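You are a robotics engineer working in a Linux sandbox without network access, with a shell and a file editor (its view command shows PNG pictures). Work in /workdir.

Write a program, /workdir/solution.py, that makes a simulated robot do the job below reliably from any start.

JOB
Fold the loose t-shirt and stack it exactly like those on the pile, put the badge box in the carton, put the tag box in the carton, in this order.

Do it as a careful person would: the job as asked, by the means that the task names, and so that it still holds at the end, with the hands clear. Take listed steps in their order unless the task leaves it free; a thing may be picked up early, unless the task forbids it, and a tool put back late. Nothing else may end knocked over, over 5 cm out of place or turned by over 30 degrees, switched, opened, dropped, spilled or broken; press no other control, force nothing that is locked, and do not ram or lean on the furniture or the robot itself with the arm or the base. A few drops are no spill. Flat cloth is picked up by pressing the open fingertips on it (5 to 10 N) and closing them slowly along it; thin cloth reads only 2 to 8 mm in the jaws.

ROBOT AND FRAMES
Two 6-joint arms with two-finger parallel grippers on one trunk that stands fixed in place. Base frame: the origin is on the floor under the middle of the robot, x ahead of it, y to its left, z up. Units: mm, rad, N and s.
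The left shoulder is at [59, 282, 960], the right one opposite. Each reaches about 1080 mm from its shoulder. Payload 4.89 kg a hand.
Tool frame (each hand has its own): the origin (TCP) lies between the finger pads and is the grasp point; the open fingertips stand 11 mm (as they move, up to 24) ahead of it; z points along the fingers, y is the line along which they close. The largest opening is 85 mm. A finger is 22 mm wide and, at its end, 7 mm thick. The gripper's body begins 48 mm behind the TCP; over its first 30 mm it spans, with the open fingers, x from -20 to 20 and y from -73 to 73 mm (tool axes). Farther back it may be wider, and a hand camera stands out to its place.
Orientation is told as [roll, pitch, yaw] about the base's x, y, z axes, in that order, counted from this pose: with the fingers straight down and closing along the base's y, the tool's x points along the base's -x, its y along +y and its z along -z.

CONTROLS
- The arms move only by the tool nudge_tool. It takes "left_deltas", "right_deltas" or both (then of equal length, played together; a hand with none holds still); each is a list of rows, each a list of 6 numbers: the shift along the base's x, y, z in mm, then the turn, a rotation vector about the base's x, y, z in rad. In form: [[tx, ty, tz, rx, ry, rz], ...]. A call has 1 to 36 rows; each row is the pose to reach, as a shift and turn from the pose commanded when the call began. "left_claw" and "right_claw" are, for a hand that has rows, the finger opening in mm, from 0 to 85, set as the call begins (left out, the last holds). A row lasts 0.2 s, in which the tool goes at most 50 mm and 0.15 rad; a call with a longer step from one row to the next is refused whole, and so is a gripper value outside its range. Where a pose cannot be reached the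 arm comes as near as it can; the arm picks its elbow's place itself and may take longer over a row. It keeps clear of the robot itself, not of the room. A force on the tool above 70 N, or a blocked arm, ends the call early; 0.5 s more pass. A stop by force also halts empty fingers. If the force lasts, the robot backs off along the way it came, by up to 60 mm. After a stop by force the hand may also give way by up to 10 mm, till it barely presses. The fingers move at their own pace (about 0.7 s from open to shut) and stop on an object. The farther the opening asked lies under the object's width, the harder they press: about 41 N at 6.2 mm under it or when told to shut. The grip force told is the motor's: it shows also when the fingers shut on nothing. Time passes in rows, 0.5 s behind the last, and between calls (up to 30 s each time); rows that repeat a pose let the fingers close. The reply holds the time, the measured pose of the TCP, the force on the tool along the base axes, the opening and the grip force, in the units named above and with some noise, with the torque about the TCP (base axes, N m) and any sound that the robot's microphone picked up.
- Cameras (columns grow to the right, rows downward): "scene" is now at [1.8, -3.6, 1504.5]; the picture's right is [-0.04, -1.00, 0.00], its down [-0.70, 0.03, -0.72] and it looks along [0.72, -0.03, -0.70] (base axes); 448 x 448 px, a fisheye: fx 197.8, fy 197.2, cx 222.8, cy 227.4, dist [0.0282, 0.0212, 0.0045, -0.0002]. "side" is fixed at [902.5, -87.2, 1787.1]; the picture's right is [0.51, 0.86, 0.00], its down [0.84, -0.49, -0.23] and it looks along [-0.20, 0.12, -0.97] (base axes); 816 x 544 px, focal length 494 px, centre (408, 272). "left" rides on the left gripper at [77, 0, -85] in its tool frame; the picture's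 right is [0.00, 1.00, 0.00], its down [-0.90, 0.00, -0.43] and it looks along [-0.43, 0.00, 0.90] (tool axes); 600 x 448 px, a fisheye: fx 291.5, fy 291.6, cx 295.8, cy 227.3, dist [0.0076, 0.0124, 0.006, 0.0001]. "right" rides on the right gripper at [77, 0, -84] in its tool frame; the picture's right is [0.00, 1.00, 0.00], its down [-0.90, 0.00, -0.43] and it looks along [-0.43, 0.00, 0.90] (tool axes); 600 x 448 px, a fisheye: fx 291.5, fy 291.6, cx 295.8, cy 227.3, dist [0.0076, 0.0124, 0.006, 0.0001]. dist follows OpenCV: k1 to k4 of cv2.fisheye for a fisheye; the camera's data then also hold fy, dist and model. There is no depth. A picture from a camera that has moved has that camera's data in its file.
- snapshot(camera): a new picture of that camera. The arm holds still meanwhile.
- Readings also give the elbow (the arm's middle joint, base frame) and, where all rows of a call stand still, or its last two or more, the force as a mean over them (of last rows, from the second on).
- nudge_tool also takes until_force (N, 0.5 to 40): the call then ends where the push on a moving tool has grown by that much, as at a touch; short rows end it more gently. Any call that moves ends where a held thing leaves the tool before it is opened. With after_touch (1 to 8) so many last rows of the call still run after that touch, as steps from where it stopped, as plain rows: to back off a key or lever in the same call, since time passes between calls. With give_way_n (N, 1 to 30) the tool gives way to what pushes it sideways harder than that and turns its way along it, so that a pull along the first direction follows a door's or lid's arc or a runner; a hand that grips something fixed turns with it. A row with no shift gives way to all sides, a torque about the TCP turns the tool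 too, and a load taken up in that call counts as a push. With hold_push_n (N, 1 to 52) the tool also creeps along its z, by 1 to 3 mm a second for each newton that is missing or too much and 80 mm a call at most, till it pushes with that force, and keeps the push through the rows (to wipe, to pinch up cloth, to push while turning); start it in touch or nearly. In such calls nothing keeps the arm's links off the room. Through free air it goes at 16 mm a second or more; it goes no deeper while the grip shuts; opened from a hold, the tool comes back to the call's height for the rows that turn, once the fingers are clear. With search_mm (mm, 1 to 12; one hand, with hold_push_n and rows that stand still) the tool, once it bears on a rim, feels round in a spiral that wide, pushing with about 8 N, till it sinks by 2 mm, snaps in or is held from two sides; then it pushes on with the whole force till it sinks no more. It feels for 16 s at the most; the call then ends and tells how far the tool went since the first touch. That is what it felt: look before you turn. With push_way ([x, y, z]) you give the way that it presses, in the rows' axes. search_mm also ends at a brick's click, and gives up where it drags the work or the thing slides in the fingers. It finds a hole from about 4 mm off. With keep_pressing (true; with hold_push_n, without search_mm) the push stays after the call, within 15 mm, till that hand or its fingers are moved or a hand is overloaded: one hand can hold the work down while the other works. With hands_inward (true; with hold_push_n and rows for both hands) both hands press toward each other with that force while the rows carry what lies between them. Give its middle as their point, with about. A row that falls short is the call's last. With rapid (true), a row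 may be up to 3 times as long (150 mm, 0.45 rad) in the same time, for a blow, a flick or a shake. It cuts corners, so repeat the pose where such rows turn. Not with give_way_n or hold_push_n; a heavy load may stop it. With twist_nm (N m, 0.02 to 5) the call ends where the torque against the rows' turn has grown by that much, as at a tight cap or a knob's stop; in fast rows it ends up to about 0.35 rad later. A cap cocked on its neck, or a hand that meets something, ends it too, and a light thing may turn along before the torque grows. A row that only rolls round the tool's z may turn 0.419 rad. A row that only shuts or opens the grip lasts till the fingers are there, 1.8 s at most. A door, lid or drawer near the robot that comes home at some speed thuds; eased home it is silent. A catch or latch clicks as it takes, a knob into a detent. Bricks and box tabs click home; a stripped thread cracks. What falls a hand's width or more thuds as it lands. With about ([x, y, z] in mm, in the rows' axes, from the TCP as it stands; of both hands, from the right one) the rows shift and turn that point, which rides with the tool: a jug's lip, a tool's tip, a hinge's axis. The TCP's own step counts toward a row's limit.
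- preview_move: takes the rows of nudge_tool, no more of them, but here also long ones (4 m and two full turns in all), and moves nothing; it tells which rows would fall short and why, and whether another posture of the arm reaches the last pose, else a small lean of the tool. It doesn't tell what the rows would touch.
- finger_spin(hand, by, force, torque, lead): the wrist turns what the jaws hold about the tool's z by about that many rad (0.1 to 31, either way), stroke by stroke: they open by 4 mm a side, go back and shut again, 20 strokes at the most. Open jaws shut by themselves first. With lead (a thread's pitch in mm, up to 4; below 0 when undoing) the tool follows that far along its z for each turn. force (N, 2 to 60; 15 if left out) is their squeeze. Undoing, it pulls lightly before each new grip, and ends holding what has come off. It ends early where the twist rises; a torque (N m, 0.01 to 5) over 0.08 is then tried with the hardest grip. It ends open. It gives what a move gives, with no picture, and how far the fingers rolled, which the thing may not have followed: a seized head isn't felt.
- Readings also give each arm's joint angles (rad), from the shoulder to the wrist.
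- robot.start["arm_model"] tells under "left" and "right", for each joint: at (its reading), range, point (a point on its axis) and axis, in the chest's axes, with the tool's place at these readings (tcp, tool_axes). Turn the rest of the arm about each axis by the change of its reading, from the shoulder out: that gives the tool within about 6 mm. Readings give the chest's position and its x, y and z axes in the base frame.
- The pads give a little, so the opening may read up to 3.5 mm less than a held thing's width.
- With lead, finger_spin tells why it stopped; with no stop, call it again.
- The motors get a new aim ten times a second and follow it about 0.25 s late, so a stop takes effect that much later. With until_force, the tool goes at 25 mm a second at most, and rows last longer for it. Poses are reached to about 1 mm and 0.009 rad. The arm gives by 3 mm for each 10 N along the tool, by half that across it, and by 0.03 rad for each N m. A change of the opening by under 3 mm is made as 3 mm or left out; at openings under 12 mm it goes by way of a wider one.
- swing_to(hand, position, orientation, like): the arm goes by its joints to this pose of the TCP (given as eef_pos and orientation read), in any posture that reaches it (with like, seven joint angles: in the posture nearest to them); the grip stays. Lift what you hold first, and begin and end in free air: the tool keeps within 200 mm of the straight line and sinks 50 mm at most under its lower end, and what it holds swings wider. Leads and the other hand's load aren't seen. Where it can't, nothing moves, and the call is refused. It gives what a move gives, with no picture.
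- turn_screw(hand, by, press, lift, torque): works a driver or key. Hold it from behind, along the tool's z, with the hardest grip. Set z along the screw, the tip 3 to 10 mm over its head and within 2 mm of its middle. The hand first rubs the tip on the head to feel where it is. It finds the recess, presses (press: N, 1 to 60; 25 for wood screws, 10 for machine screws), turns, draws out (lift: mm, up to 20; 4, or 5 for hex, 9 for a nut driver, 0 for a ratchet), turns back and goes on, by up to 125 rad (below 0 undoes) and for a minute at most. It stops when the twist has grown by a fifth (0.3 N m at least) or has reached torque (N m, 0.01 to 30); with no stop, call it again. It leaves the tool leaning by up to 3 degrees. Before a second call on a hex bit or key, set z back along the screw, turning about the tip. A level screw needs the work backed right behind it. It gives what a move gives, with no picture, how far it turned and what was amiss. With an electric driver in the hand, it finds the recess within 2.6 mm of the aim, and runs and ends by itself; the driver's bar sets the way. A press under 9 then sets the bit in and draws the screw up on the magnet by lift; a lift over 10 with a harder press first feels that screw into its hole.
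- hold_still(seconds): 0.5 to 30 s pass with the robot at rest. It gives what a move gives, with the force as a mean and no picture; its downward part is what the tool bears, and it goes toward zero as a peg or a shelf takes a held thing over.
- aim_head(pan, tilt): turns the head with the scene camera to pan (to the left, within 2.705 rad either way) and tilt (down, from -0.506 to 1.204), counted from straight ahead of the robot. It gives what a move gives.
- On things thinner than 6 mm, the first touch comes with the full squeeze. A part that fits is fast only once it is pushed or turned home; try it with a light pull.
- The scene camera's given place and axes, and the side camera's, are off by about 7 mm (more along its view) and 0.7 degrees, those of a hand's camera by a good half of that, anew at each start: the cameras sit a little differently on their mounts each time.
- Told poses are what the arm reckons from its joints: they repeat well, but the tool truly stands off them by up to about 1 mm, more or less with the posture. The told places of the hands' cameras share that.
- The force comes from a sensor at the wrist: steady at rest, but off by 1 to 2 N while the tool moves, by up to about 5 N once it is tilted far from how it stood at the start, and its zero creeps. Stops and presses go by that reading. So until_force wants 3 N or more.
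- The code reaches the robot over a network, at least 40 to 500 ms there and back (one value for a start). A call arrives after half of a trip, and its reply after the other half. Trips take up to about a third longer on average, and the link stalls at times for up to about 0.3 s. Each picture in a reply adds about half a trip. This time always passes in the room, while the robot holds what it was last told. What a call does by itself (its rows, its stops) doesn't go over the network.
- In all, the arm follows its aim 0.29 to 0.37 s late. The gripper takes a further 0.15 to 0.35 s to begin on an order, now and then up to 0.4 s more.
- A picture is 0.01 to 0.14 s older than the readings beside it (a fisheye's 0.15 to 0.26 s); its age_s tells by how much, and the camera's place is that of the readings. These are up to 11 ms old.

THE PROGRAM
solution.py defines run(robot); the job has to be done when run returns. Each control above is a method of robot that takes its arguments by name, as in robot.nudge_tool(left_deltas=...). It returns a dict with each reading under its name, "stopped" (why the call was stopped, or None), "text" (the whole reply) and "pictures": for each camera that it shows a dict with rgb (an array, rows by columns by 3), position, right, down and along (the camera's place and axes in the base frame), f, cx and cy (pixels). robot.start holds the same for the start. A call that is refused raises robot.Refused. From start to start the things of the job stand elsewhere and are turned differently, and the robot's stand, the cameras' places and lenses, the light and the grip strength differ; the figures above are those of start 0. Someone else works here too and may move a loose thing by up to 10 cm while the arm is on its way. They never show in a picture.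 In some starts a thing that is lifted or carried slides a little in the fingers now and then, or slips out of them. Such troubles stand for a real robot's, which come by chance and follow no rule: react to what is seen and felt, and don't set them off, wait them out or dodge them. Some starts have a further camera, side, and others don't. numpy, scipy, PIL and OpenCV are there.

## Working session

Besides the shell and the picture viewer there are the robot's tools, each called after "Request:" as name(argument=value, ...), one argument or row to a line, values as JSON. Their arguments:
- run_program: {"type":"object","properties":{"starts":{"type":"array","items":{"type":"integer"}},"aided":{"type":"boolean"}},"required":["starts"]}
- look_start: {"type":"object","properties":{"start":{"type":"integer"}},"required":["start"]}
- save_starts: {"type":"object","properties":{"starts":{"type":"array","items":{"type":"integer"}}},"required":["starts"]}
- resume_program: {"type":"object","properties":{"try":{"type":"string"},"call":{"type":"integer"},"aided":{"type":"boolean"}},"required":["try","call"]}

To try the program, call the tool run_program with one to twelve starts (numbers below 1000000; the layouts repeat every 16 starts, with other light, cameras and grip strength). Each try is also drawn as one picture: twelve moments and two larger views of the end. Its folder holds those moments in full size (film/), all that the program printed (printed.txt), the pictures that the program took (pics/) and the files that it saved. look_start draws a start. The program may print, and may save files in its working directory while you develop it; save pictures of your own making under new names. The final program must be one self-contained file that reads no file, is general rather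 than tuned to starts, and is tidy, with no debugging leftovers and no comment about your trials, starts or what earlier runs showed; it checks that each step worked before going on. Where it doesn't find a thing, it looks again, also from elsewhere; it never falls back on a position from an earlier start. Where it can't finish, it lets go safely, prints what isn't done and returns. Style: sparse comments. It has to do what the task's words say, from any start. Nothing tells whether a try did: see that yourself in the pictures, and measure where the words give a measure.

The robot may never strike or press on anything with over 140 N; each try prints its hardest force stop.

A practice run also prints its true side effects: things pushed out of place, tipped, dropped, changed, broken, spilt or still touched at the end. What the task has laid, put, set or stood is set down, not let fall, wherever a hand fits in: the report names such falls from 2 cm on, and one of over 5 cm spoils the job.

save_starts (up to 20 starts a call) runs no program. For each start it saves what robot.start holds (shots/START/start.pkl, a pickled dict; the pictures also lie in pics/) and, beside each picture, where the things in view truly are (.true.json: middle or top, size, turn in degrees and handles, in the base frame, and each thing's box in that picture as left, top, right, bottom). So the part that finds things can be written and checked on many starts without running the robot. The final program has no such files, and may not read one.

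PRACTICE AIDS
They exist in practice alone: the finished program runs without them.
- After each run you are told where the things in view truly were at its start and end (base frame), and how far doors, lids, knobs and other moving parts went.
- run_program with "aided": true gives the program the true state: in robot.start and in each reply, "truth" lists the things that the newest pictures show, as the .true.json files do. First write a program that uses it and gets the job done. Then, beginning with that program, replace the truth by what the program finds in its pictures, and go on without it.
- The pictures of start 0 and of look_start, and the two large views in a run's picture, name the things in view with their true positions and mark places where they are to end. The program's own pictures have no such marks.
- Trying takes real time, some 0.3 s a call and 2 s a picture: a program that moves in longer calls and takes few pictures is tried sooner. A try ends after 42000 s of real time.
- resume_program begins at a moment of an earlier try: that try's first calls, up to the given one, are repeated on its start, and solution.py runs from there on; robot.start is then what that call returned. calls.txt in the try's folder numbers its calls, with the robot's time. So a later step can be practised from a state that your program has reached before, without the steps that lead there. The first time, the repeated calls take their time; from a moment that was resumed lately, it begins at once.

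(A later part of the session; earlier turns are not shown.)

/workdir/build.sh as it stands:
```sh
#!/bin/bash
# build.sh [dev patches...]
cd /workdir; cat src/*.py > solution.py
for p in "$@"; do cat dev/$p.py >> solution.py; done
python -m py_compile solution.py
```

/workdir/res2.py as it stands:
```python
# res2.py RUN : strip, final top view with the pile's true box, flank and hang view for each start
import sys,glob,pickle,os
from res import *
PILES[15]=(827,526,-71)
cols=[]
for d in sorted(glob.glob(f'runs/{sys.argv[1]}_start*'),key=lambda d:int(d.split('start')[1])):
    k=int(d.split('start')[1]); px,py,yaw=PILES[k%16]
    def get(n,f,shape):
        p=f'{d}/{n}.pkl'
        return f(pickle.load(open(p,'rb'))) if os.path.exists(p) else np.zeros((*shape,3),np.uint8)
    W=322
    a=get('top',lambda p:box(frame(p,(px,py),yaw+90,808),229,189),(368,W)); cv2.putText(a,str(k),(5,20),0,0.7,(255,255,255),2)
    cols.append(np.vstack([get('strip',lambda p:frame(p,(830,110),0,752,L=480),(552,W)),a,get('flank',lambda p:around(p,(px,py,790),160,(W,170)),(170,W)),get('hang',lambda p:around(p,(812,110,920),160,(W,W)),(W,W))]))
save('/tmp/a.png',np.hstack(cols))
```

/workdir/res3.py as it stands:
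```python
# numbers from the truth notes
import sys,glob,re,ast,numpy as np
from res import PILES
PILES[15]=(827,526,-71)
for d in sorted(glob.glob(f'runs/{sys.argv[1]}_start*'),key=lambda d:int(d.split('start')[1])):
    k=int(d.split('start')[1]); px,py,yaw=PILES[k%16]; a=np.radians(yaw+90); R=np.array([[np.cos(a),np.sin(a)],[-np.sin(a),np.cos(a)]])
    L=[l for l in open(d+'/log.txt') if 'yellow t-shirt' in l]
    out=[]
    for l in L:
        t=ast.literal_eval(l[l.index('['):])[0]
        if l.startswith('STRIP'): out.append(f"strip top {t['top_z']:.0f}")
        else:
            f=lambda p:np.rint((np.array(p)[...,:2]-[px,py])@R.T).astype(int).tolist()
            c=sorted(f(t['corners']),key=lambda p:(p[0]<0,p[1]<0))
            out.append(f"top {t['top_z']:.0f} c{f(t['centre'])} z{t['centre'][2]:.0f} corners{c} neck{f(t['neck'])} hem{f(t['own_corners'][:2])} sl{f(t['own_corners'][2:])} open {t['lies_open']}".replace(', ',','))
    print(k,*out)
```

```bash
cd /workdir && cat dev/t_find.py && cat res4.sh && cat dev/log.py dev/watch.py && ls runs | tail -30
```

```text
import sys,glob,json,time; sys.path.insert(0,'/workdir')
exec(''.join(open(f'src/{n}.py').read() for n in ('a_head','b_view','c_find')))
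import vis
from res import PILES
def truth(k):
    T={}
    for f in glob.glob(f'shots/{k%16}/**/*.true.json',recursive=True):
        for t in json.load(open(f))['things']: T.setdefault(t['name'],t)
    return T
def views(d,n):
    m={h:np.zeros(6) for h in HANDS}
    return [View(h,vis.load(sorted(glob.glob(f'{d}/pics/*_{h}.png'))[k]),m) for k in range(1,n+1) for h in HANDS]
def show(b,xy,yaw,per): return None if b is None else np.round([*(b.foot[:2]-xy[:2]),wrap(b.angle-yaw,per),*b.size],1).tolist()
if __name__=='__main__':
  for d in sorted(glob.glob(sys.argv[1])):
    k=int(d.split('start')[1]); T=truth(k); V=views(d,2 if '006' in d else 3); t=time.time()
    z=calibrate(V,rough_height(V[:2])); print(d,round(z,1))
    if 's' in sys.argv[2]:
      for v in V[:2]:
        f=find_shirt(v,z); print('  shirt',f and (show(f[0],np.array([836,98.5]),0,360),f[1:]))
    if 'p' in sys.argv[2]:
      m=np.array([*PILES[k][:2],0.])+10; top=top_height([V[0],V[2]],m,z)
      print('  pile',top.round(),show(find_folded(V[2],m,z,top),np.array(PILES[k][:2]),PILES[k][2]+90,360))
    if 'b' in sys.argv[2]:
      for n,c in BOXES.items():
        print('  ',n,*[(lambda b:b and (show(b,np.array(T[n]['centre']),T[n]['yaw'],180)[:3],b.size[2].item()))(find_box(v,c,z)) for v in V])
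    if 'c' in sys.argv[2]:
      c=T['order carton']
      print('   carton',*[(lambda b:b and (show(b,np.array(c['top']),c['yaw']+90,180)[:3],rim_contrast(v,b).sum().round(2).item()))(find_carton(v,z)) for v in V])
    print('   t',round(time.time()-t,1))
#!/bin/bash
cd /workdir; date; python res3.py $1; python res2.py $1
for d in $(ls -d runs/$1_start* | sort -t t -k3 -n); do echo $d $(grep -E "square_up.*,\[4[0-9.]+, 1[0-9.]+, 0" $d/log.txt | head -1 | cut -c16-) $(grep -E "play +l:\[8.*, 7[67].\..\].* o[0-9]\.[0-9]" $d/log.txt | grep -oE " o[0-9]\.[0-9]") moved $(grep -c "cloth_moved True" $d/log.txt) $(grep is_square $d/log.txt | grep '>') $(cat $d/printed.txt); done


# ---- dev only
import time, sys
T0 = time.time()
def note(*a):
    with open("log.txt", "a") as f:
        print(*a, file=f)
Block.__repr__ = lambda b: f"B({np.round(b.foot, 1).tolist()},{b.angle:.1f},{np.round(b.size, 1).tolist()})"
Grip.__repr__ = lambda g: f"G({g.hand},q{g.kind[1]},t{g.tilt},yaw{g.yaw:.0f},w{g.size[1]})"
_play = Arms.play
def play(self, rows, claws=None, **o):
    ok = _play(self, rows, claws, **o); r = self.last
    f = sys._getframe(1)
    while f.f_code.co_name in ("follow", "move", "<genexpr>"): f = f.f_back
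    note(f"[{r['time_s']:6.1f} {time.time() - T0:5.0f}] {f.f_code.co_name[:10]:10s}", *(f"{h[0]}:{np.round(self.pose(h)[0], 1).tolist()} F{r[h + '_contact_force']} o{r[h + '_opening']} g{r[h + '_gripper_force']}" for h in rows), "" if ok else "!", (r["stopped"] or "")[:110])
    return ok
Arms.play = play
def traced(name, fn):
    def g(*a, **k):
        out = fn(*a, **k)
        o = out[0] if name == "square_up" and out else out
        note("   >", name, o)
        return out
    return g
for n in ("calibrate", "find_shirt", "find_folded", "find_box", "find_carton", "spot_cloth", "square_up", "is_square", "carton_stays", "cloth_moved"):
    globals()[n] = traced(n, globals()[n])
for n in ("choose", "take", "carry", "set_down"):
    setattr(Packer, n, traced(n, getattr(Packer, n)))


_stack, _check, _play2 = stack, is_square, Arms.play
def stack(bench, body):
    park = Bench.PARKS["right"]
    Bench.PARKS["right"] = ([560, -170, 900], rot(55, 65, 55))
    def play(self, rows, claws=None, **o):
        ok = _play2(self, rows, claws, **o)
        if self.opening("left") < 15 and self.pose("left")[0][2] > 1000 and self.pose("left")[0][1] < 200:
            keep("hang", bench.look("right"))
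        return ok
    Arms.play = play
    try:
        return _stack(bench, body)
    finally:
        Arms.play = _play2; Bench.PARKS["right"] = park
def keep(name, view):
    import pickle
    o, a = view.pose()
    pickle.dump({**view.picture, "position": o, "right": a[0], "down": a[1], "along": a[2]}, open(name + ".pkl", "wb"))
_look = Bench.look
def look(self, hand):
    v = _look(self, hand)
    f = sys._getframe(1); names = []
    while f: names.append(f.f_code.co_name); f = f.f_back
    if names[0] == "measure_strip": keep("strip", v)
    if "measure_pile" in names: keep("top" if "is_square" in names else "pile", v)
    return v
Bench.look = look
def is_square(bench, pile):
    try:
        return _check(bench, pile)
    finally:
        bench.arms.move({"right": [([720, 150, 850], rot(70, 60, 70))]}, rest=1)
        keep("flank", bench.look("right"))
        note([t for t in bench.robot.snapshot(camera="left").get("truth", []) if t["name"] == "yellow t-shirt"])
        bench.park("right")
016_start52
016_start53
016_start54
016_start55
016_start56
016_start57
016_start58
016_start59
017_start60
017_start61
017_start62
017_start63
017_start64
017_start66
018_start10
018_start13
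018_start4
018_start7
018_start8
018_start9
022_start10
022_start102
022_start106
022_start116
022_start117
022_start125
022_start138
022_start139
022_start148
022_start152
```

```bash
cd /workdir && ./build.sh log && timeout 500 python dev/dry2.py 8 2>&1 | tail -15
```

```text
stopped: the shirt does not lie on the pile; not done: fold and stack the t-shirt, put the badge box in the carton, put the tag box in the carton
```

```bash
cd /workdir && timeout 550 python dev/t_find.py 'runs/022_start*' bc 2>&1 | tail -60
```

```text
runs/022_start10 747.9
   badge box ([0.1, -0.3, 1.1], 26.0) ([0.6, 0.4, 1.4], 26.0) None ([-0.2, 0.3, 1.9], 26.0) ([2.1, -0.3, -1.0], 26.0) ([-0.4, 0.2, 1.1], 26.0)
   tag box ([-3.2, -3.8, 0.5], 26.0) ([-0.8, -2.4, 1.5], 26.0) ([-0.8, -2.0, 2.2], 26.0) None ([-0.8, -1.5, 0.9], 26.0) ([0.1, -3.5, 3.5], 26.0)
   carton ([-2.1, 5.9, 2.0], 0.46) ([-0.5, 4.0, 0.7], 0.64) None ([-0.8, 2.6, 0.2], 0.94) None ([-1.3, 2.0, 0.2], 0.62)
   t 11.0
runs/022_start102 744.1
   badge box ([-0.3, -0.7, 1.1], 26.0) ([0.1, -1.0, -3.3], 26.0) None ([-0.4, -0.9, 0.4], 26.0) None ([-1.5, 0.2, -2.0], 26.0)
   tag box ([0.8, -1.0, 2.8], 26.0) ([-1.3, -2.6, 3.0], 26.0) ([0.2, -1.5, -1.5], 26.0) None ([-0.2, -1.2, 0.8], 26.0) ([-0.9, -4.1, -3.1], 26.0)
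   carton ([-4.4, 5.6, 0.5], 0.55) ([-3.9, 2.0, 0.6], 0.7) None ([-2.8, 0.2, 0.3], 0.9) None ([-3.2, 1.3, 0.4], 0.69)
   t 10.2
runs/022_start106 748.4
   badge box ([0.0, 2.2, 0.5], 26.0) ([-0.2, -0.7, 0.9], 26.0) None ([-0.5, -0.8, 2.3], 26.0) ([0.7, 4.5, -0.9], 26.0) ([-1.4, -1.1, 1.0], 26.0)
   tag box ([-0.2, -3.7, 1.2], 26.0) ([-0.6, -3.2, 0.9], 26.0) ([1.1, -1.1, 1.9], 26.0) None ([1.0, -0.7, 0.3], 26.0) ([0.6, -7.1, 3.5], 26.0)
   carton ([-2.7, 8.1, 0.5], 0.63) ([-1.9, 2.4, 0.3], 0.72) None ([-1.7, 1.0, 0.4], 1.03) None ([-1.9, 0.6, 0.2], 0.67)
   t 9.8
runs/022_start116 747.5
   badge box ([-0.0, 1.0, -0.1], 26.0) ([-0.1, -0.1, 1.1], 26.0) None ([0.1, -0.4, -2.2], 26.0) ([-0.5, 0.6, 1.6], 26.0) ([-0.2, -0.1, 0.7], 26.0)
   tag box ([0.1, -0.2, 1.6], 26.0) ([-0.4, -2.1, 2.5], 26.0) ([-0.4, -1.4, -4.2], 26.0) None ([-0.7, 0.6, 0.4], 26.0) ([0.2, -2.1, 0.8], 26.0)
   carton ([-1.3, 6.7, 0.1], 0.71) ([-1.6, 3.1, 0.4], 0.76) None ([-1.2, 1.7, 0.3], 1.03) None None
   t 10.2
runs/022_start117 751.3
   badge box ([0.9, -0.1, -1.6], 26.0) ([-3.2, -2.5, -0.4], 26.0) None ([-1.1, -0.5, 0.4], 26.0) ([1.2, -0.5, -0.2], 26.0) ([0.3, -2.2, -0.8], 26.0)
   tag box ([1.8, -0.6, -1.8], 26.0) ([-2.1, -1.0, -1.0], 26.0) ([2.2, 0.5, 2.6], 26.0) None ([1.2, -0.1, -1.0], 26.0) ([2.6, -2.1, 2.6], 26.0)
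   carton ([-0.1, 3.8, 0.5], 0.6) ([-5.3, -0.4, 0.2], 0.85) None ([-2.3, -1.6, 0.2], 1.08) None ([0.3, -1.2, 0.5], 0.56)
   t 10.7
runs/022_start125 746.6
   badge box ([-0.4, 0.6, 1.5], 26.0) ([-0.8, 0.9, -3.0], 26.0) None ([-1.0, 0.2, 0.0], 26.0) ([-0.3, 0.2, 2.3], 26.0) ([-1.4, -0.1, 0.1], 26.0)
   tag box ([-0.2, -0.4, 2.5], 26.0) ([0.4, -2.3, 2.9], 26.0) ([-0.3, -2.4, -2.6], 26.0) None ([-1.0, -0.5, 1.7], 26.0) ([0.9, -3.3, -2.9], 26.0)
   carton ([-0.1, 7.1, 0.8], 0.5) ([-1.4, 4.5, 0.0], 0.84) None ([-0.8, 2.6, 0.2], 0.91) None None
   t 10.1
runs/022_start138 743.1
   badge box ([-0.4, -0.2, 0.5], 26.0) ([-0.4, -0.3, 0.8], 26.0) None ([-0.8, -0.3, 2.4], 26.0) ([-0.6, 1.8, -0.9], 26.0) ([-1.8, -0.6, 1.0], 26.0)
   tag box ([0.6, -0.8, 0.6], 26.0) ([0.2, -2.9, 0.9], 26.0) ([-0.2, -2.3, 2.2], 26.0) None ([0.1, -1.5, 0.2], 26.0) ([1.0, -5.0, 2.9], 26.0)
   carton None ([-3.7, 3.3, 0.6], 0.69) None ([-2.9, 1.2, 0.2], 1.04) None None
   t 10.1
runs/022_start139 750.1
   badge box ([0.1, -0.0, -1.3], 26.0) ([0.3, -0.5, 0.5], 26.0) None ([0.6, -1.0, 1.3], 26.0) ([-1.7, 1.8, 1.2], 26.0) ([0.5, -0.8, -0.5], 26.0)
   tag box ([1.3, 0.3, 2.9], 26.0) ([1.0, -0.8, 0.9], 26.0) ([1.3, -0.9, 1.1], 26.0) None ([-0.4, -0.4, 1.6], 26.0) ([1.7, -2.0, -4.4], 26.0)
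   carton ([-0.9, 5.1, 0.9], 0.49) ([-1.4, 2.9, 0.5], 0.61) None ([-1.1, 0.7, 0.6], 0.95) None ([-0.9, 1.8, 0.4], 0.58)
   t 9.7
runs/022_start148 748.7
   badge box ([-0.2, 2.4, -3.1], 26.0) ([-0.1, 1.4, 1.6], 26.0) None ([0.1, 1.2, -2.3], 26.0) ([0.2, 2.3, -2.8], 26.0) ([-0.3, 1.2, 0.8], 26.0)
   tag box ([-1.1, 0.8, 1.0], 26.0) ([-0.9, -0.9, 2.5], 26.0) ([-0.6, 0.9, -0.2], 26.0) None ([-0.5, 1.2, 0.5], 26.0) ([-0.8, -1.4, 0.0], 26.0)
   carton ([-1.9, 8.1, 0.6], 0.67) ([-2.8, 3.7, 0.5], 0.81) None ([-2.3, 2.7, 0.1], 1.01) None None
   t 9.7
runs/022_start152 744.3
   badge box ([0.6, -1.5, -1.5], 26.0) ([0.2, -0.4, -0.0], 26.0) None ([-0.4, -0.7, 0.4], 26.0) ([0.1, -0.8, -1.1], 26.0) ([-0.5, 0.1, -0.3], 26.0)
   tag box ([-0.7, -2.3, 1.2], 26.0) ([1.2, -2.8, -2.1], 26.0) ([-0.5, -2.7, -1.7], 26.0) None ([-1.3, -2.0, 0.4], 26.0) ([2.5, -5.5, -2.2], 26.0)
   carton ([-0.6, 5.0, -0.1], 0.7) ([-1.8, 3.7, -0.1], 0.55) None ([-1.6, 1.8, -0.5], 0.87) None None
   t 9.9
```

```bash
cd /workdir && cp -r src src_022 && ./build.sh log watch
```

```text
(no output)
```

Request:
run_program(
  starts=[10,106,152,117,139,125],
  aided=true,
)

```text
start 10: the program ran to its end; ended at 214 s after 113 calls; force stops 0; side effects: none; picture: runs/023_start10/film.png
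truly, at the start (base frame, mm): yellow t-shirt middle [841.0, 99.0, 747.0], its own corners (two of the hem, then the upper outer ends) [[610.0, 265.0, 747.0], [610.0, -68.0, 747.0], [956.0, -154.0, 748.0], [956.0, 351.0, 748.0]], the middle of its top edge [1044.0, 99.0, 747.0], 100% lying open; badge box middle [853.0, -163.0, 758.0], turned -106.0 degrees; order carton top [958.0, -293.0, 749.0], turned -92.0 degrees; tag box middle [736.0, 347.0, 758.0], turned -58.0 degrees; carton middle [958.0, -293.0, 767.0], turned -92.0 degrees; folded yellow t-shirt middle [887.0, 528.0, 776.0], turned -98.0 degrees; folded yellow t-shirt middle [885.0, 525.0, 755.0], turned -101.0 degrees
truly, at the end (base frame, mm): yellow t-shirt middle [888.0, 526.0, 801.0], its own corners (two of the hem, then the upper outer ends) [[953.0, 521.0, 792.0], [955.0, 529.0, 799.0], [951.0, 577.0, 803.0], [944.0, 457.0, 800.0]], the middle of its top edge [1003.0, 503.0, 786.0], 26% lying open; badge box middle [994.0, -291.0, 762.0], turned 178.0 degrees; order carton top [959.0, -293.0, 749.0], turned -92.0 degrees; tag box middle [924.0, -288.0, 762.0], turned -2.0 degrees; folded yellow t-shirt middle [887.0, 528.0, 776.0], turned -98.0 degrees; folded yellow t-shirt middle [885.0, 525.0, 755.0], turned -101.0 degrees

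start 106: the program ran to its end; ended at 233 s after 135 calls; force stops 0; side effects: none; picture: runs/023_start106/film.png
truly, at the start (base frame, mm): yellow t-shirt middle [841.0, 99.0, 747.0], its own corners (two of the hem, then the upper outer ends) [[610.0, 265.0, 747.0], [610.0, -68.0, 747.0], [956.0, -154.0, 748.0], [956.0, 351.0, 748.0]], the middle of its top edge [1044.0, 99.0, 747.0], 100% lying open; badge box middle [853.0, -163.0, 758.0], turned -106.0 degrees; order carton top [958.0, -293.0, 749.0], turned -92.0 degrees; tag box middle [736.0, 347.0, 758.0], turned -58.0 degrees; folded yellow t-shirt middle [887.0, 528.0, 776.0], turned -98.0 degrees; folded yellow t-shirt middle [885.0, 525.0, 755.0], turned -101.0 degrees; carton middle [958.0, -293.0, 767.0], turned -92.0 degrees
truly, at the end (base frame, mm): yellow t-shirt middle [882.0, 526.0, 804.0], its own corners (two of the hem, then the upper outer ends) [[955.0, 505.0, 799.0], [954.0, 529.0, 806.0], [955.0, 563.0, 800.0], [922.0, 459.0, 806.0]], the middle of its top edge [989.0, 519.0, 788.0], 26% lying open; badge box middle [988.0, -294.0, 762.0], turned 178.0 degrees; order carton top [959.0, -293.0, 749.0], turned -92.0 degrees; tag box middle [928.0, -291.0, 762.0], turned -92.0 degrees; folded yellow t-shirt middle [887.0, 528.0, 776.0], turned -98.0 degrees; folded yellow t-shirt middle [885.0, 525.0, 755.0], turned -101.0 degrees

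start 152: the program ran to its end; ended at 217 s after 111 calls; force stops 0; side effects: none; picture: runs/023_start152/film.png
truly, at the start (base frame, mm): yellow t-shirt middle [841.0, 99.0, 747.0], its own corners (two of the hem, then the upper outer ends) [[610.0, 265.0, 747.0], [610.0, -68.0, 747.0], [956.0, -154.0, 748.0], [956.0, 351.0, 748.0]], the middle of its top edge [1044.0, 99.0, 747.0], 100% lying open; badge box middle [857.0, -179.0, 758.0], turned -94.0 degrees; order carton top [913.0, -331.0, 749.0], turned -85.0 degrees; tag box middle [747.0, 311.0, 758.0], turned -125.0 degrees; folded yellow t-shirt middle [971.0, 482.0, 776.0], turned -111.0 degrees; folded yellow t-shirt middle [970.0, 489.0, 755.0], turned -114.0 degrees
truly, at the end (base frame, mm): yellow t-shirt middle [966.0, 480.0, 802.0], its own corners (two of the hem, then the upper outer ends) [[1034.0, 460.0, 792.0], [1040.0, 467.0, 798.0], [1033.0, 501.0, 802.0], [1002.0, 403.0, 805.0]], the middle of its top edge [1072.0, 440.0, 788.0], 27% lying open; badge box middle [944.0, -327.0, 762.0], turned -175.0 degrees; order carton top [913.0, -331.0, 749.0], turned -85.0 degrees; tag box middle [870.0, -332.0, 762.0], turned -176.0 degrees; carton middle [913.0, -331.0, 767.0], turned -85.0 degrees; folded yellow t-shirt middle [971.0, 482.0, 776.0], turned -111.0 degrees

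start 117: the program ran to its end; ended at 231 s after 122 calls; force stops 0; side effects: none; picture: runs/023_start117/film.png
truly, at the start (base frame, mm): yellow t-shirt middle [841.0, 99.0, 747.0], its own corners (two of the hem, then the upper outer ends) [[610.0, 265.0, 747.0], [610.0, -68.0, 747.0], [956.0, -154.0, 748.0], [956.0, 351.0, 748.0]], the middle of its top edge [1044.0, 99.0, 747.0], 100% lying open; badge box middle [807.0, -151.0, 758.0], turned -84.0 degrees; order carton top [954.0, -313.0, 749.0], turned -110.0 degrees; tag box middle [722.0, 304.0, 758.0], turned -60.0 degrees; carton middle [954.0, -313.0, 767.0], turned -110.0 degrees
truly, at the end (base frame, mm): yellow t-shirt middle [765.0, 502.0, 801.0], its own corners (two of the hem, then the upper outer ends) [[826.0, 536.0, 790.0], [829.0, 539.0, 795.0], [808.0, 570.0, 802.0], [839.0, 455.0, 802.0]], the middle of its top edge [874.0, 547.0, 788.0], 27% lying open; badge box middle [978.0, -322.0, 762.0], turned -20.0 degrees; order carton top [954.0, -313.0, 749.0], turned -110.0 degrees; tag box middle [917.0, -301.0, 762.0], turned -109.0 degrees; folded yellow t-shirt middle [770.0, 505.0, 776.0], turned -69.0 degrees; folded yellow t-shirt middle [768.0, 510.0, 755.0], turned -72.0 degrees; carton middle [954.0, -313.0, 767.0], turned -110.0 degrees

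start 139: the program ran to its end; ended at 230 s after 113 calls; force stops 0; side effects: none; picture: runs/023_start139/film.png
truly, at the start (base frame, mm): yellow t-shirt middle [841.0, 99.0, 747.0], its own corners (two of the hem, then the upper outer ends) [[610.0, 265.0, 747.0], [610.0, -68.0, 747.0], [956.0, -154.0, 748.0], [956.0, 351.0, 748.0]], the middle of its top edge [1044.0, 99.0, 747.0], 100% lying open; badge box middle [761.0, -112.0, 758.0], turned -86.0 degrees; order carton top [946.0, -258.0, 749.0], turned -93.0 degrees; tag box middle [710.0, 345.0, 758.0], turned -109.0 degrees; folded yellow t-shirt middle [816.0, 511.0, 776.0], turned -85.0 degrees; folded yellow t-shirt middle [816.0, 517.0, 755.0], turned -88.0 degrees; carton middle [946.0, -258.0, 767.0], turned -93.0 degrees
truly, at the end (base frame, mm): yellow t-shirt middle [810.0, 507.0, 803.0], its own corners (two of the hem, then the upper outer ends) [[882.0, 534.0, 792.0], [874.0, 511.0, 798.0], [859.0, 556.0, 800.0], [872.0, 450.0, 808.0]], the middle of its top edge [921.0, 502.0, 788.0], 25% lying open; badge box middle [975.0, -258.0, 762.0], turned -3.0 degrees; order carton top [946.0, -258.0, 749.0], turned -93.0 degrees; tag box middle [908.0, -254.0, 762.0], turned 178.0 degrees; folded yellow t-shirt middle [816.0, 511.0, 776.0], turned -85.0 degrees; folded yellow t-shirt middle [816.0, 517.0, 755.0], turned -88.0 degrees

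start 125: the program ran to its end; ended at 257 s after 137 calls; force stops 0; side effects: none; picture: runs/023_start125/film.png
truly, at the start (base frame, mm): yellow t-shirt middle [841.0, 99.0, 747.0], its own corners (two of the hem, then the upper outer ends) [[610.0, 266.0, 747.0], [610.0, -67.0, 747.0], [956.0, -153.0, 748.0], [956.0, 351.0, 748.0]], the middle of its top edge [1044.0, 99.0, 747.0], 100% lying open; badge box middle [823.0, -151.0, 758.0], turned -59.0 degrees; order carton top [875.0, -328.0, 749.0], turned -104.0 degrees; tag box middle [744.0, 316.0, 758.0], turned -100.0 degrees; carton middle [875.0, -328.0, 767.0], turned -104.0 degrees; folded yellow t-shirt middle [851.0, 490.0, 776.0], turned -94.0 degrees; folded yellow t-shirt middle [849.0, 489.0, 755.0], turned -97.0 degrees
truly, at the end (base frame, mm): yellow t-shirt middle [851.0, 488.0, 802.0], its own corners (two of the hem, then the upper outer ends) [[911.0, 487.0, 796.0], [915.0, 492.0, 801.0], [926.0, 531.0, 794.0], [909.0, 420.0, 805.0]], the middle of its top edge [967.0, 482.0, 787.0], 26% lying open; badge box middle [912.0, -334.0, 762.0], turned -14.0 degrees; order carton top [876.0, -328.0, 749.0], turned -104.0 degrees; tag box middle [840.0, -318.0, 762.0], turned 167.0 degrees; folded yellow t-shirt middle [851.0, 490.0, 776.0], turned -94.0 degrees; folded yellow t-shirt middle [849.0, 489.0, 755.0], turned -97.0 degrees; carton middle [876.0, -328.0, 767.0], turned -104.0 degrees
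```

```bash
cd /workdir && ./res4.sh 023
```

```text
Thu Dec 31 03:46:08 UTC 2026
10 top 822 c[1,-2] z801 corners[[111,85],[113,-99],[-93,75],[-101,-78]] neck[118,-9] hem[[66,2],[67,10]] sl[[57,57],[66,-62]] open 0.26
106 top 825 c[-5,-3] z804 corners[[104,88],[97,-101],[-99,77],[-102,-79]] neck[102,5] hem[[71,-13],[66,10]] sl[[62,44],[44,-63]] open 0.26
117 top 822 c[-6,-1] z801 corners[[105,86],[103,-100],[-103,79],[-103,-74]] neck[112,2] hem[[63,9],[67,11]] sl[[59,47],[46,-71]] open 0.27
125 top 823 c[0,-1] z802 corners[[103,91],[110,-98],[-97,77],[-101,-73]] neck[116,1] hem[[60,2],[64,7]] sl[[72,47],[63,-65]] open 0.26
139 top 824 c[-6,-3] z803 corners[[103,77],[103,-92],[-104,77],[-107,-80]] neck[104,-18] hem[[68,17],[58,-5]] sl[[47,41],[50,-66]] open 0.25
152 top 823 c[-4,-4] z802 corners[[104,89],[102,-101],[-104,75],[-104,-82]] neck[109,-3] hem[[67,2],[70,11]] sl[[51,40],[57,-63]] open 0.27
runs/023_start10 B([822.4, 112.2, 751.1],-1.2,[438.0, 158.0, 0.0]) o7.1 moved 0 > is_square True
runs/023_start106 B([827.0, 108.3, 750.9],-1.1,[443.0, 160.0, 0.0]) o6.5 moved 0 > is_square True
runs/023_start117 B([829.0, 107.9, 750.2],-1.2,[448.0, 158.0, 0.0]) o8.0 moved 0 > is_square True
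runs/023_start125 B([826.0, 109.3, 750.7],-0.4,[441.0, 155.0, 0.0]) o7.6 moved 0 > is_square True
runs/023_start139 B([828.5, 113.0, 751.0],-1.0,[452.0, 161.0, 0.0]) o6.3 moved 0 > is_square True
runs/023_start152 B([822.5, 109.3, 751.3],-2.2,[442.0, 159.0, 0.0]) o6.8 moved 0 > is_square True
```

View /tmp/a.png

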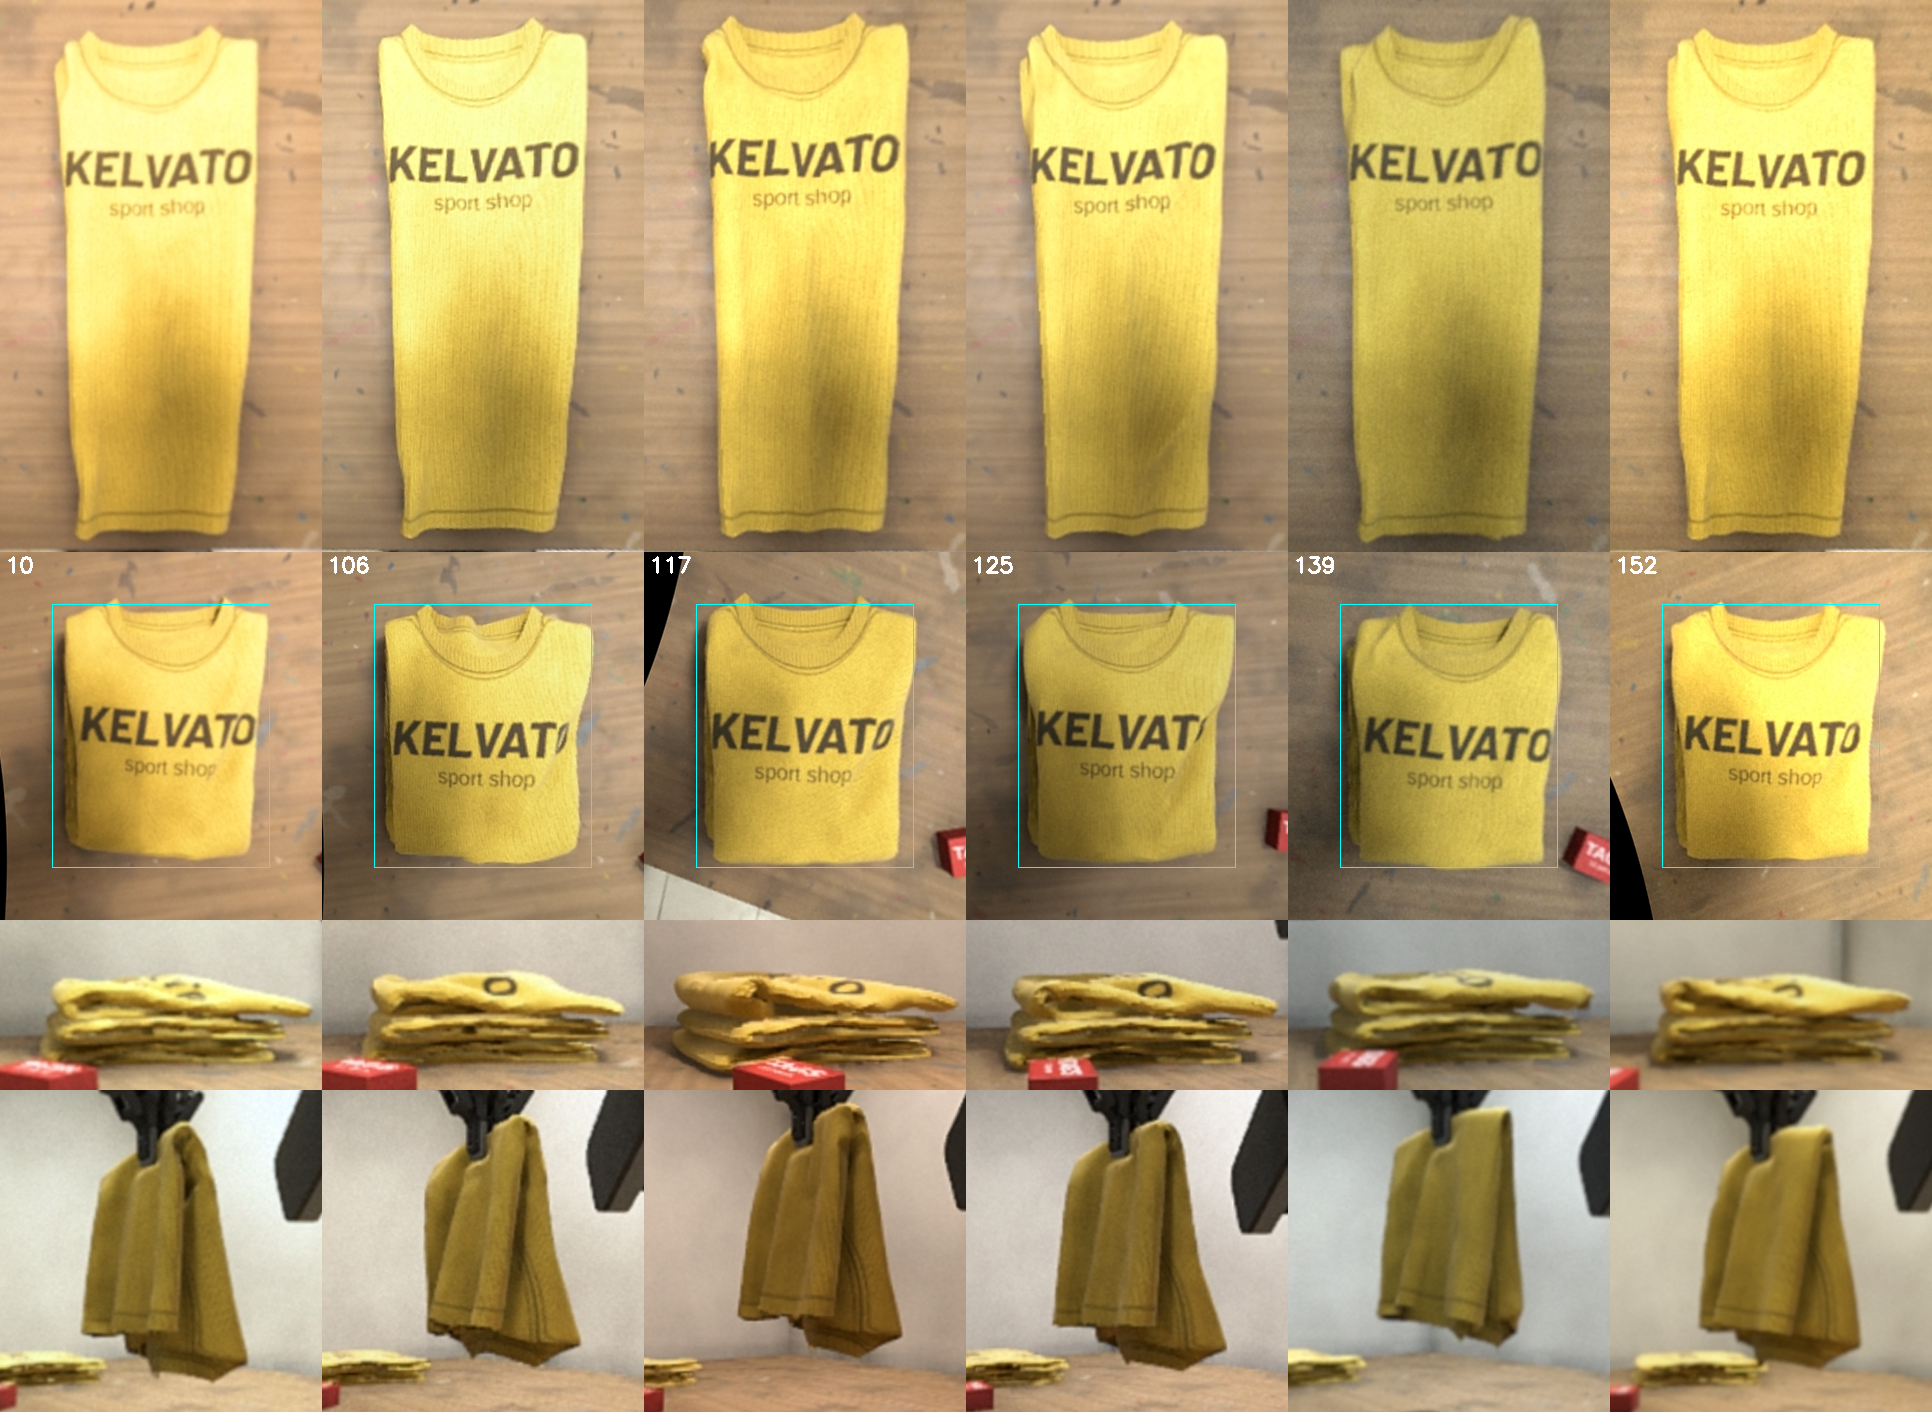

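```bash
cd /workdir && for s in 106 125 117; do echo == $s; sed -n '/is_square/,$p' runs/023_start$s/log.txt | grep -E "^   >|!" | grep -v "find_box None" | cut -c1-170 | tail -n +3; done
```

```text
== 106
   > find_carton B([957.5, -291.8, 744.9],-1.7,[170.0, 130.0, 45.0])
   > find_box B([854.9, -164.7, 744.9],74.1,[52.0, 38.0, 26.0])
   > choose (G(right,q0,t12,yaw74,w38.0), True)
   > find_box B([851.6, -163.4, 744.9],74.3,[52.0, 38.0, 26.0])
   > find_box B([851.5, -163.7, 744.9],74.1,[52.0, 38.0, 26.0])
   > take True
   > carry 60
   > find_box B([956.7, -291.5, 804.9],178.4,[52.0, 38.0, 26.0])
   > carton_stays True
   > carry 60
[ 127.5  1736] touch_down r:[987.0, -293.3, 778.3] F[-0.4, 0.4, 0.6] o37.5 g8.9 ! stopped in row 14 (right hand): the force on the tool changed by as much as was asked; t
   > set_down True
   > find_carton B([957.4, -291.9, 744.9],-1.7,[170.0, 130.0, 45.0])
   > find_box B([990.6, -293.3, 744.9],177.9,[52.0, 38.0, 26.0])
   > find_box B([990.6, -293.3, 744.9],177.9,[52.0, 38.0, 26.0])
   > find_carton B([958.0, -292.0, 744.9],-1.8,[170.0, 130.0, 45.0])
   > find_box B([990.6, -293.4, 744.9],-2.3,[52.0, 38.0, 26.0])
   > find_box B([737.6, 345.8, 744.9],122.5,[52.0, 38.0, 26.0])
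   > choose (G(left,q3,t0,yaw33,w52.0), False)
   > find_box B([736.9, 345.6, 744.9],122.4,[52.0, 38.0, 26.0])
   > find_box B([671.7, 295.4, 744.9],127.4,[52.0, 38.0, 26.0])
   > take False
   > find_box B([671.7, 295.1, 744.9],127.5,[52.0, 38.0, 26.0])
   > choose (G(left,q3,t0,yaw38,w52.0), False)
   > find_box B([671.5, 294.5, 744.9],127.5,[52.0, 38.0, 26.0])
   > find_box B([671.0, 294.6, 744.9],127.5,[52.0, 38.0, 26.0])
   > take True
[ 166.1  1836] carry      l:[704.0, 135.7, 793.1] F[0.1, 0.0, -1.0] o48.5 g0.0 ! stopped in row 9 (left hand): the held thing left the tool; the commanded pose is now the
   > carry None
   > set_down False
   > find_box B([691.0, 203.0, 744.9],113.9,[52.0, 38.0, 26.0])
   > choose (G(left,q3,t0,yaw24,w52.0), False)
   > find_box B([690.8, 203.0, 744.9],114.0,[52.0, 38.0, 26.0])
   > find_box B([690.6, 203.0, 744.9],113.9,[52.0, 38.0, 26.0])
   > take True
   > carry 20
[ 185.4  1882] touch_down l:[722.7, 47.9, 773.9] F[-0.7, 0.2, 0.5] o51.5 g8.4 ! stopped in row 6 (left hand): the force on the tool changed by as much as was asked; the c
   > set_down True
   > find_box B([723.1, 47.3, 744.9],90.3,[52.0, 38.0, 26.0])
   > choose (G(right,q3,t0,yaw0,w52.0), True)
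   > find_box B([721.7, 48.3, 744.9],89.2,[52.0, 38.0, 26.0])
   > find_box B([721.6, 48.8, 744.9],90.5,[52.0, 38.0, 26.0])
   > take True
   > carry 60
   > find_box B([956.1, -290.7, 804.9],87.6,[52.0, 38.0, 26.0])
   > carton_stays True
   > carry 60
[ 219.2  1985] touch_down r:[927.7, -290.8, 777.7] F[-0.3, 0.1, 0.4] o51.5 g8.6 ! stopped in row 14 (right hand): the force on the tool changed by as much as was asked; t
   > set_down True
   > find_carton B([958.2, -292.0, 744.9],-1.6,[170.0, 130.0, 45.0])
   > find_box B([991.4, -293.2, 744.9],-2.5,[52.0, 38.0, 26.0])
   > find_box B([928.6, -290.3, 744.9],88.2,[52.0, 38.0, 26.0])
   > find_box B([928.6, -290.3, 744.9],88.2,[52.0, 38.0, 26.0])
== 125
   > find_carton B([874.8, -326.0, 744.7],-13.8,[170.0, 130.0, 45.0])
   > find_box B([822.3, -150.1, 744.7],122.2,[52.0, 38.0, 26.0])
   > find_box B([822.3, -150.1, 744.7],122.2,[52.0, 38.0, 26.0])
   > choose (G(right,q2,t0,yaw-58,w38.0), True)
   > find_box B([822.7, -149.0, 744.7],118.6,[52.0, 38.0, 26.0])
   > find_box B([822.9, -148.6, 744.7],119.0,[52.0, 38.0, 26.0])
   > take True
[ 123.7  1669] carry      r:[837.2, -200.4, 833.6] F[-0.2, 0.5, -0.5] o33.9 g0.1 ! stopped in row 6 (right hand): the held thing left the tool; the commanded pose is now 
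   > carry None
   > find_carton B([874.8, -325.7, 744.7],-13.7,[170.0, 130.0, 45.0])
   > find_box B([828.6, -170.7, 744.7],123.4,[52.0, 38.0, 26.0])
   > find_box B([828.6, -170.7, 744.7],123.4,[52.0, 38.0, 26.0])
   > choose (G(right,q2,t0,yaw-57,w38.0), True)
   > find_box B([829.1, -170.3, 744.7],122.4,[52.0, 38.0, 26.0])
   > find_box B([870.6, -211.3, 744.7],118.9,[52.0, 38.0, 26.0])
   > take False
   > find_box B([871.0, -212.3, 744.7],121.4,[52.0, 38.0, 26.0])
   > choose (G(right,q2,t0,yaw-59,w38.0), True)
   > find_box B([870.4, -211.8, 744.7],122.0,[52.0, 38.0, 26.0])
   > find_box B([870.5, -211.1, 744.7],121.8,[52.0, 38.0, 26.0])
   > take True
   > carry 60
   > find_box B([874.6, -323.9, 804.7],-14.0,[52.0, 38.0, 26.0])
   > carton_stays True
   > carry 60
[ 170.1  1800] touch_down r:[909.8, -334.4, 778.0] F[0.2, 0.7, 0.7] o37.2 g14.0 ! stopped in row 14 (right hand): the force on the tool changed by as much as was asked; t
   > set_down True
   > find_carton B([875.1, -325.9, 744.7],-13.7,[170.0, 130.0, 45.0])
   > find_box B([913.2, -333.2, 744.7],-14.1,[52.0, 38.0, 26.0])
   > find_box B([913.2, -333.2, 744.7],-14.1,[52.0, 38.0, 26.0])
   > find_carton B([875.1, -325.9, 744.7],-13.6,[170.0, 130.0, 45.0])
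   > find_box B([913.2, -333.3, 744.7],-14.2,[52.0, 38.0, 26.0])
   > find_box B([744.3, 316.0, 744.7],82.2,[52.0, 38.0, 26.0])
   > choose (G(left,q3,t0,yaw-8,w52.0), False)
   > find_box B([742.9, 315.1, 744.7],82.3,[52.0, 38.0, 26.0])
   > find_box B([743.1, 315.4, 744.7],82.0,[52.0, 38.0, 26.0])
   > take True
   > carry 20
[ 206.7  1896] touch_down l:[721.3, 48.6, 774.1] F[0.3, -0.3, 1.2] o51.5 g16.7 ! stopped in row 6 (left hand): the force on the tool changed by as much as was asked; the 
   > set_down True
   > find_box B([720.9, 48.4, 744.7],87.6,[52.0, 38.0, 26.0])
   > choose (G(right,q0,t0,yaw88,w38.0), True)
   > find_box B([721.0, 48.7, 744.7],87.8,[52.0, 38.0, 26.0])
   > find_box B([720.5, 48.5, 744.7],87.8,[52.0, 38.0, 26.0])
   > take True
   > carry 60
   > find_box B([873.6, -323.5, 804.7],-13.2,[52.0, 38.0, 26.0])
   > carton_stays True
   > carry 60
[ 242.8  1993] touch_down r:[840.0, -318.0, 779.5] F[0.6, 0.2, 0.6] o37.2 g14.3 ! stopped in row 13 (right hand): the force on the tool changed by as much as was asked; t
   > set_down True
   > find_carton B([875.0, -325.9, 744.7],-13.6,[170.0, 130.0, 45.0])
   > find_box B([913.2, -333.3, 744.7],165.8,[52.0, 38.0, 26.0])
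   > find_box B([840.0, -316.5, 744.7],166.8,[52.0, 38.0, 26.0])
   > find_box B([840.0, -316.5, 744.7],166.8,[52.0, 38.0, 26.0])
== 117
   > find_carton B([954.2, -313.9, 744.2],-19.7,[170.0, 130.0, 45.0])
   > find_box B([812.2, -157.4, 744.2],94.6,[52.0, 38.0, 26.0])
   > choose (G(right,q2,t12,yaw-85,w38.0), True)
   > find_box B([805.3, -153.2, 744.2],96.0,[52.0, 38.0, 26.0])
   > find_box B([805.8, -155.7, 744.2],95.4,[52.0, 38.0, 26.0])
   > take True
   > carry 60
   > find_box B([954.8, -316.7, 804.2],160.5,[52.0, 38.0, 26.0])
   > carton_stays True
   > carry 60
[ 133.7  1768] touch_down r:[982.7, -323.3, 779.6] F[0.6, 0.3, -0.2] o37.6 g6.7 ! stopped in row 14 (right hand): the force on the tool changed by as much as was asked; t
   > set_down True
   > find_carton B([953.6, -313.7, 744.2],-19.7,[170.0, 130.0, 45.0])
   > find_box B([979.1, -324.5, 744.2],-21.0,[52.0, 38.0, 26.0])
   > find_box B([979.1, -324.5, 744.2],-21.0,[52.0, 38.0, 26.0])
   > find_carton B([953.9, -313.8, 744.2],-19.8,[170.0, 130.0, 45.0])
   > find_box B([979.4, -324.6, 744.2],-19.8,[52.0, 38.0, 26.0])
   > find_box B([725.8, 305.2, 744.2],118.8,[52.0, 38.0, 26.0])
   > choose (G(left,q0,t0,yaw119,w38.0), False)
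   > find_box B([723.0, 307.5, 744.2],118.6,[52.0, 38.0, 26.0])
   > find_box B([624.5, 291.7, 744.2],126.7,[52.0, 38.0, 26.0])
   > take False
   > find_box B([626.9, 293.2, 744.2],124.3,[52.0, 38.0, 26.0])
   > choose (G(left,q3,t0,yaw34,w52.0), False)
   > find_box B([633.1, 293.2, 744.2],125.3,[52.0, 38.0, 26.0])
   > find_box B([633.5, 293.5, 744.2],124.8,[52.0, 38.0, 26.0])
   > take True
   > carry 20
[ 182.4  1896] touch_down l:[720.5, 46.9, 771.9] F[0.0, -0.8, 0.0] o51.7 g6.5 ! stopped in row 6 (left hand): the force on the tool changed by as much as was asked; the c
   > set_down True
   > find_box B([718.8, 46.4, 744.2],90.6,[52.0, 38.0, 26.0])
   > choose (G(right,q3,t0,yaw1,w52.0), True)
   > find_box B([716.4, 44.4, 744.2],90.3,[52.0, 38.0, 26.0])
   > find_box B([717.9, 44.9, 744.2],90.2,[52.0, 38.0, 26.0])
   > take True
   > carry 60
   > find_box B([953.1, -315.2, 804.2],69.4,[52.0, 38.0, 26.0])
   > carton_stays True
   > carry 60
[ 217.7  1986] touch_down r:[920.0, -301.6, 777.1] F[0.3, 0.1, 0.7] o51.7 g6.3 ! stopped in row 14 (right hand): the force on the tool changed by as much as was asked; th
   > set_down True
   > find_carton B([954.1, -313.2, 744.2],-19.5,[170.0, 130.0, 45.0])
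   > find_box B([979.8, -324.1, 744.2],-21.2,[52.0, 38.0, 26.0])
   > find_box B([914.3, -301.7, 744.2],71.3,[52.0, 38.0, 26.0])
   > find_box B([914.3, -301.7, 744.2],71.3,[52.0, 38.0, 26.0])
```

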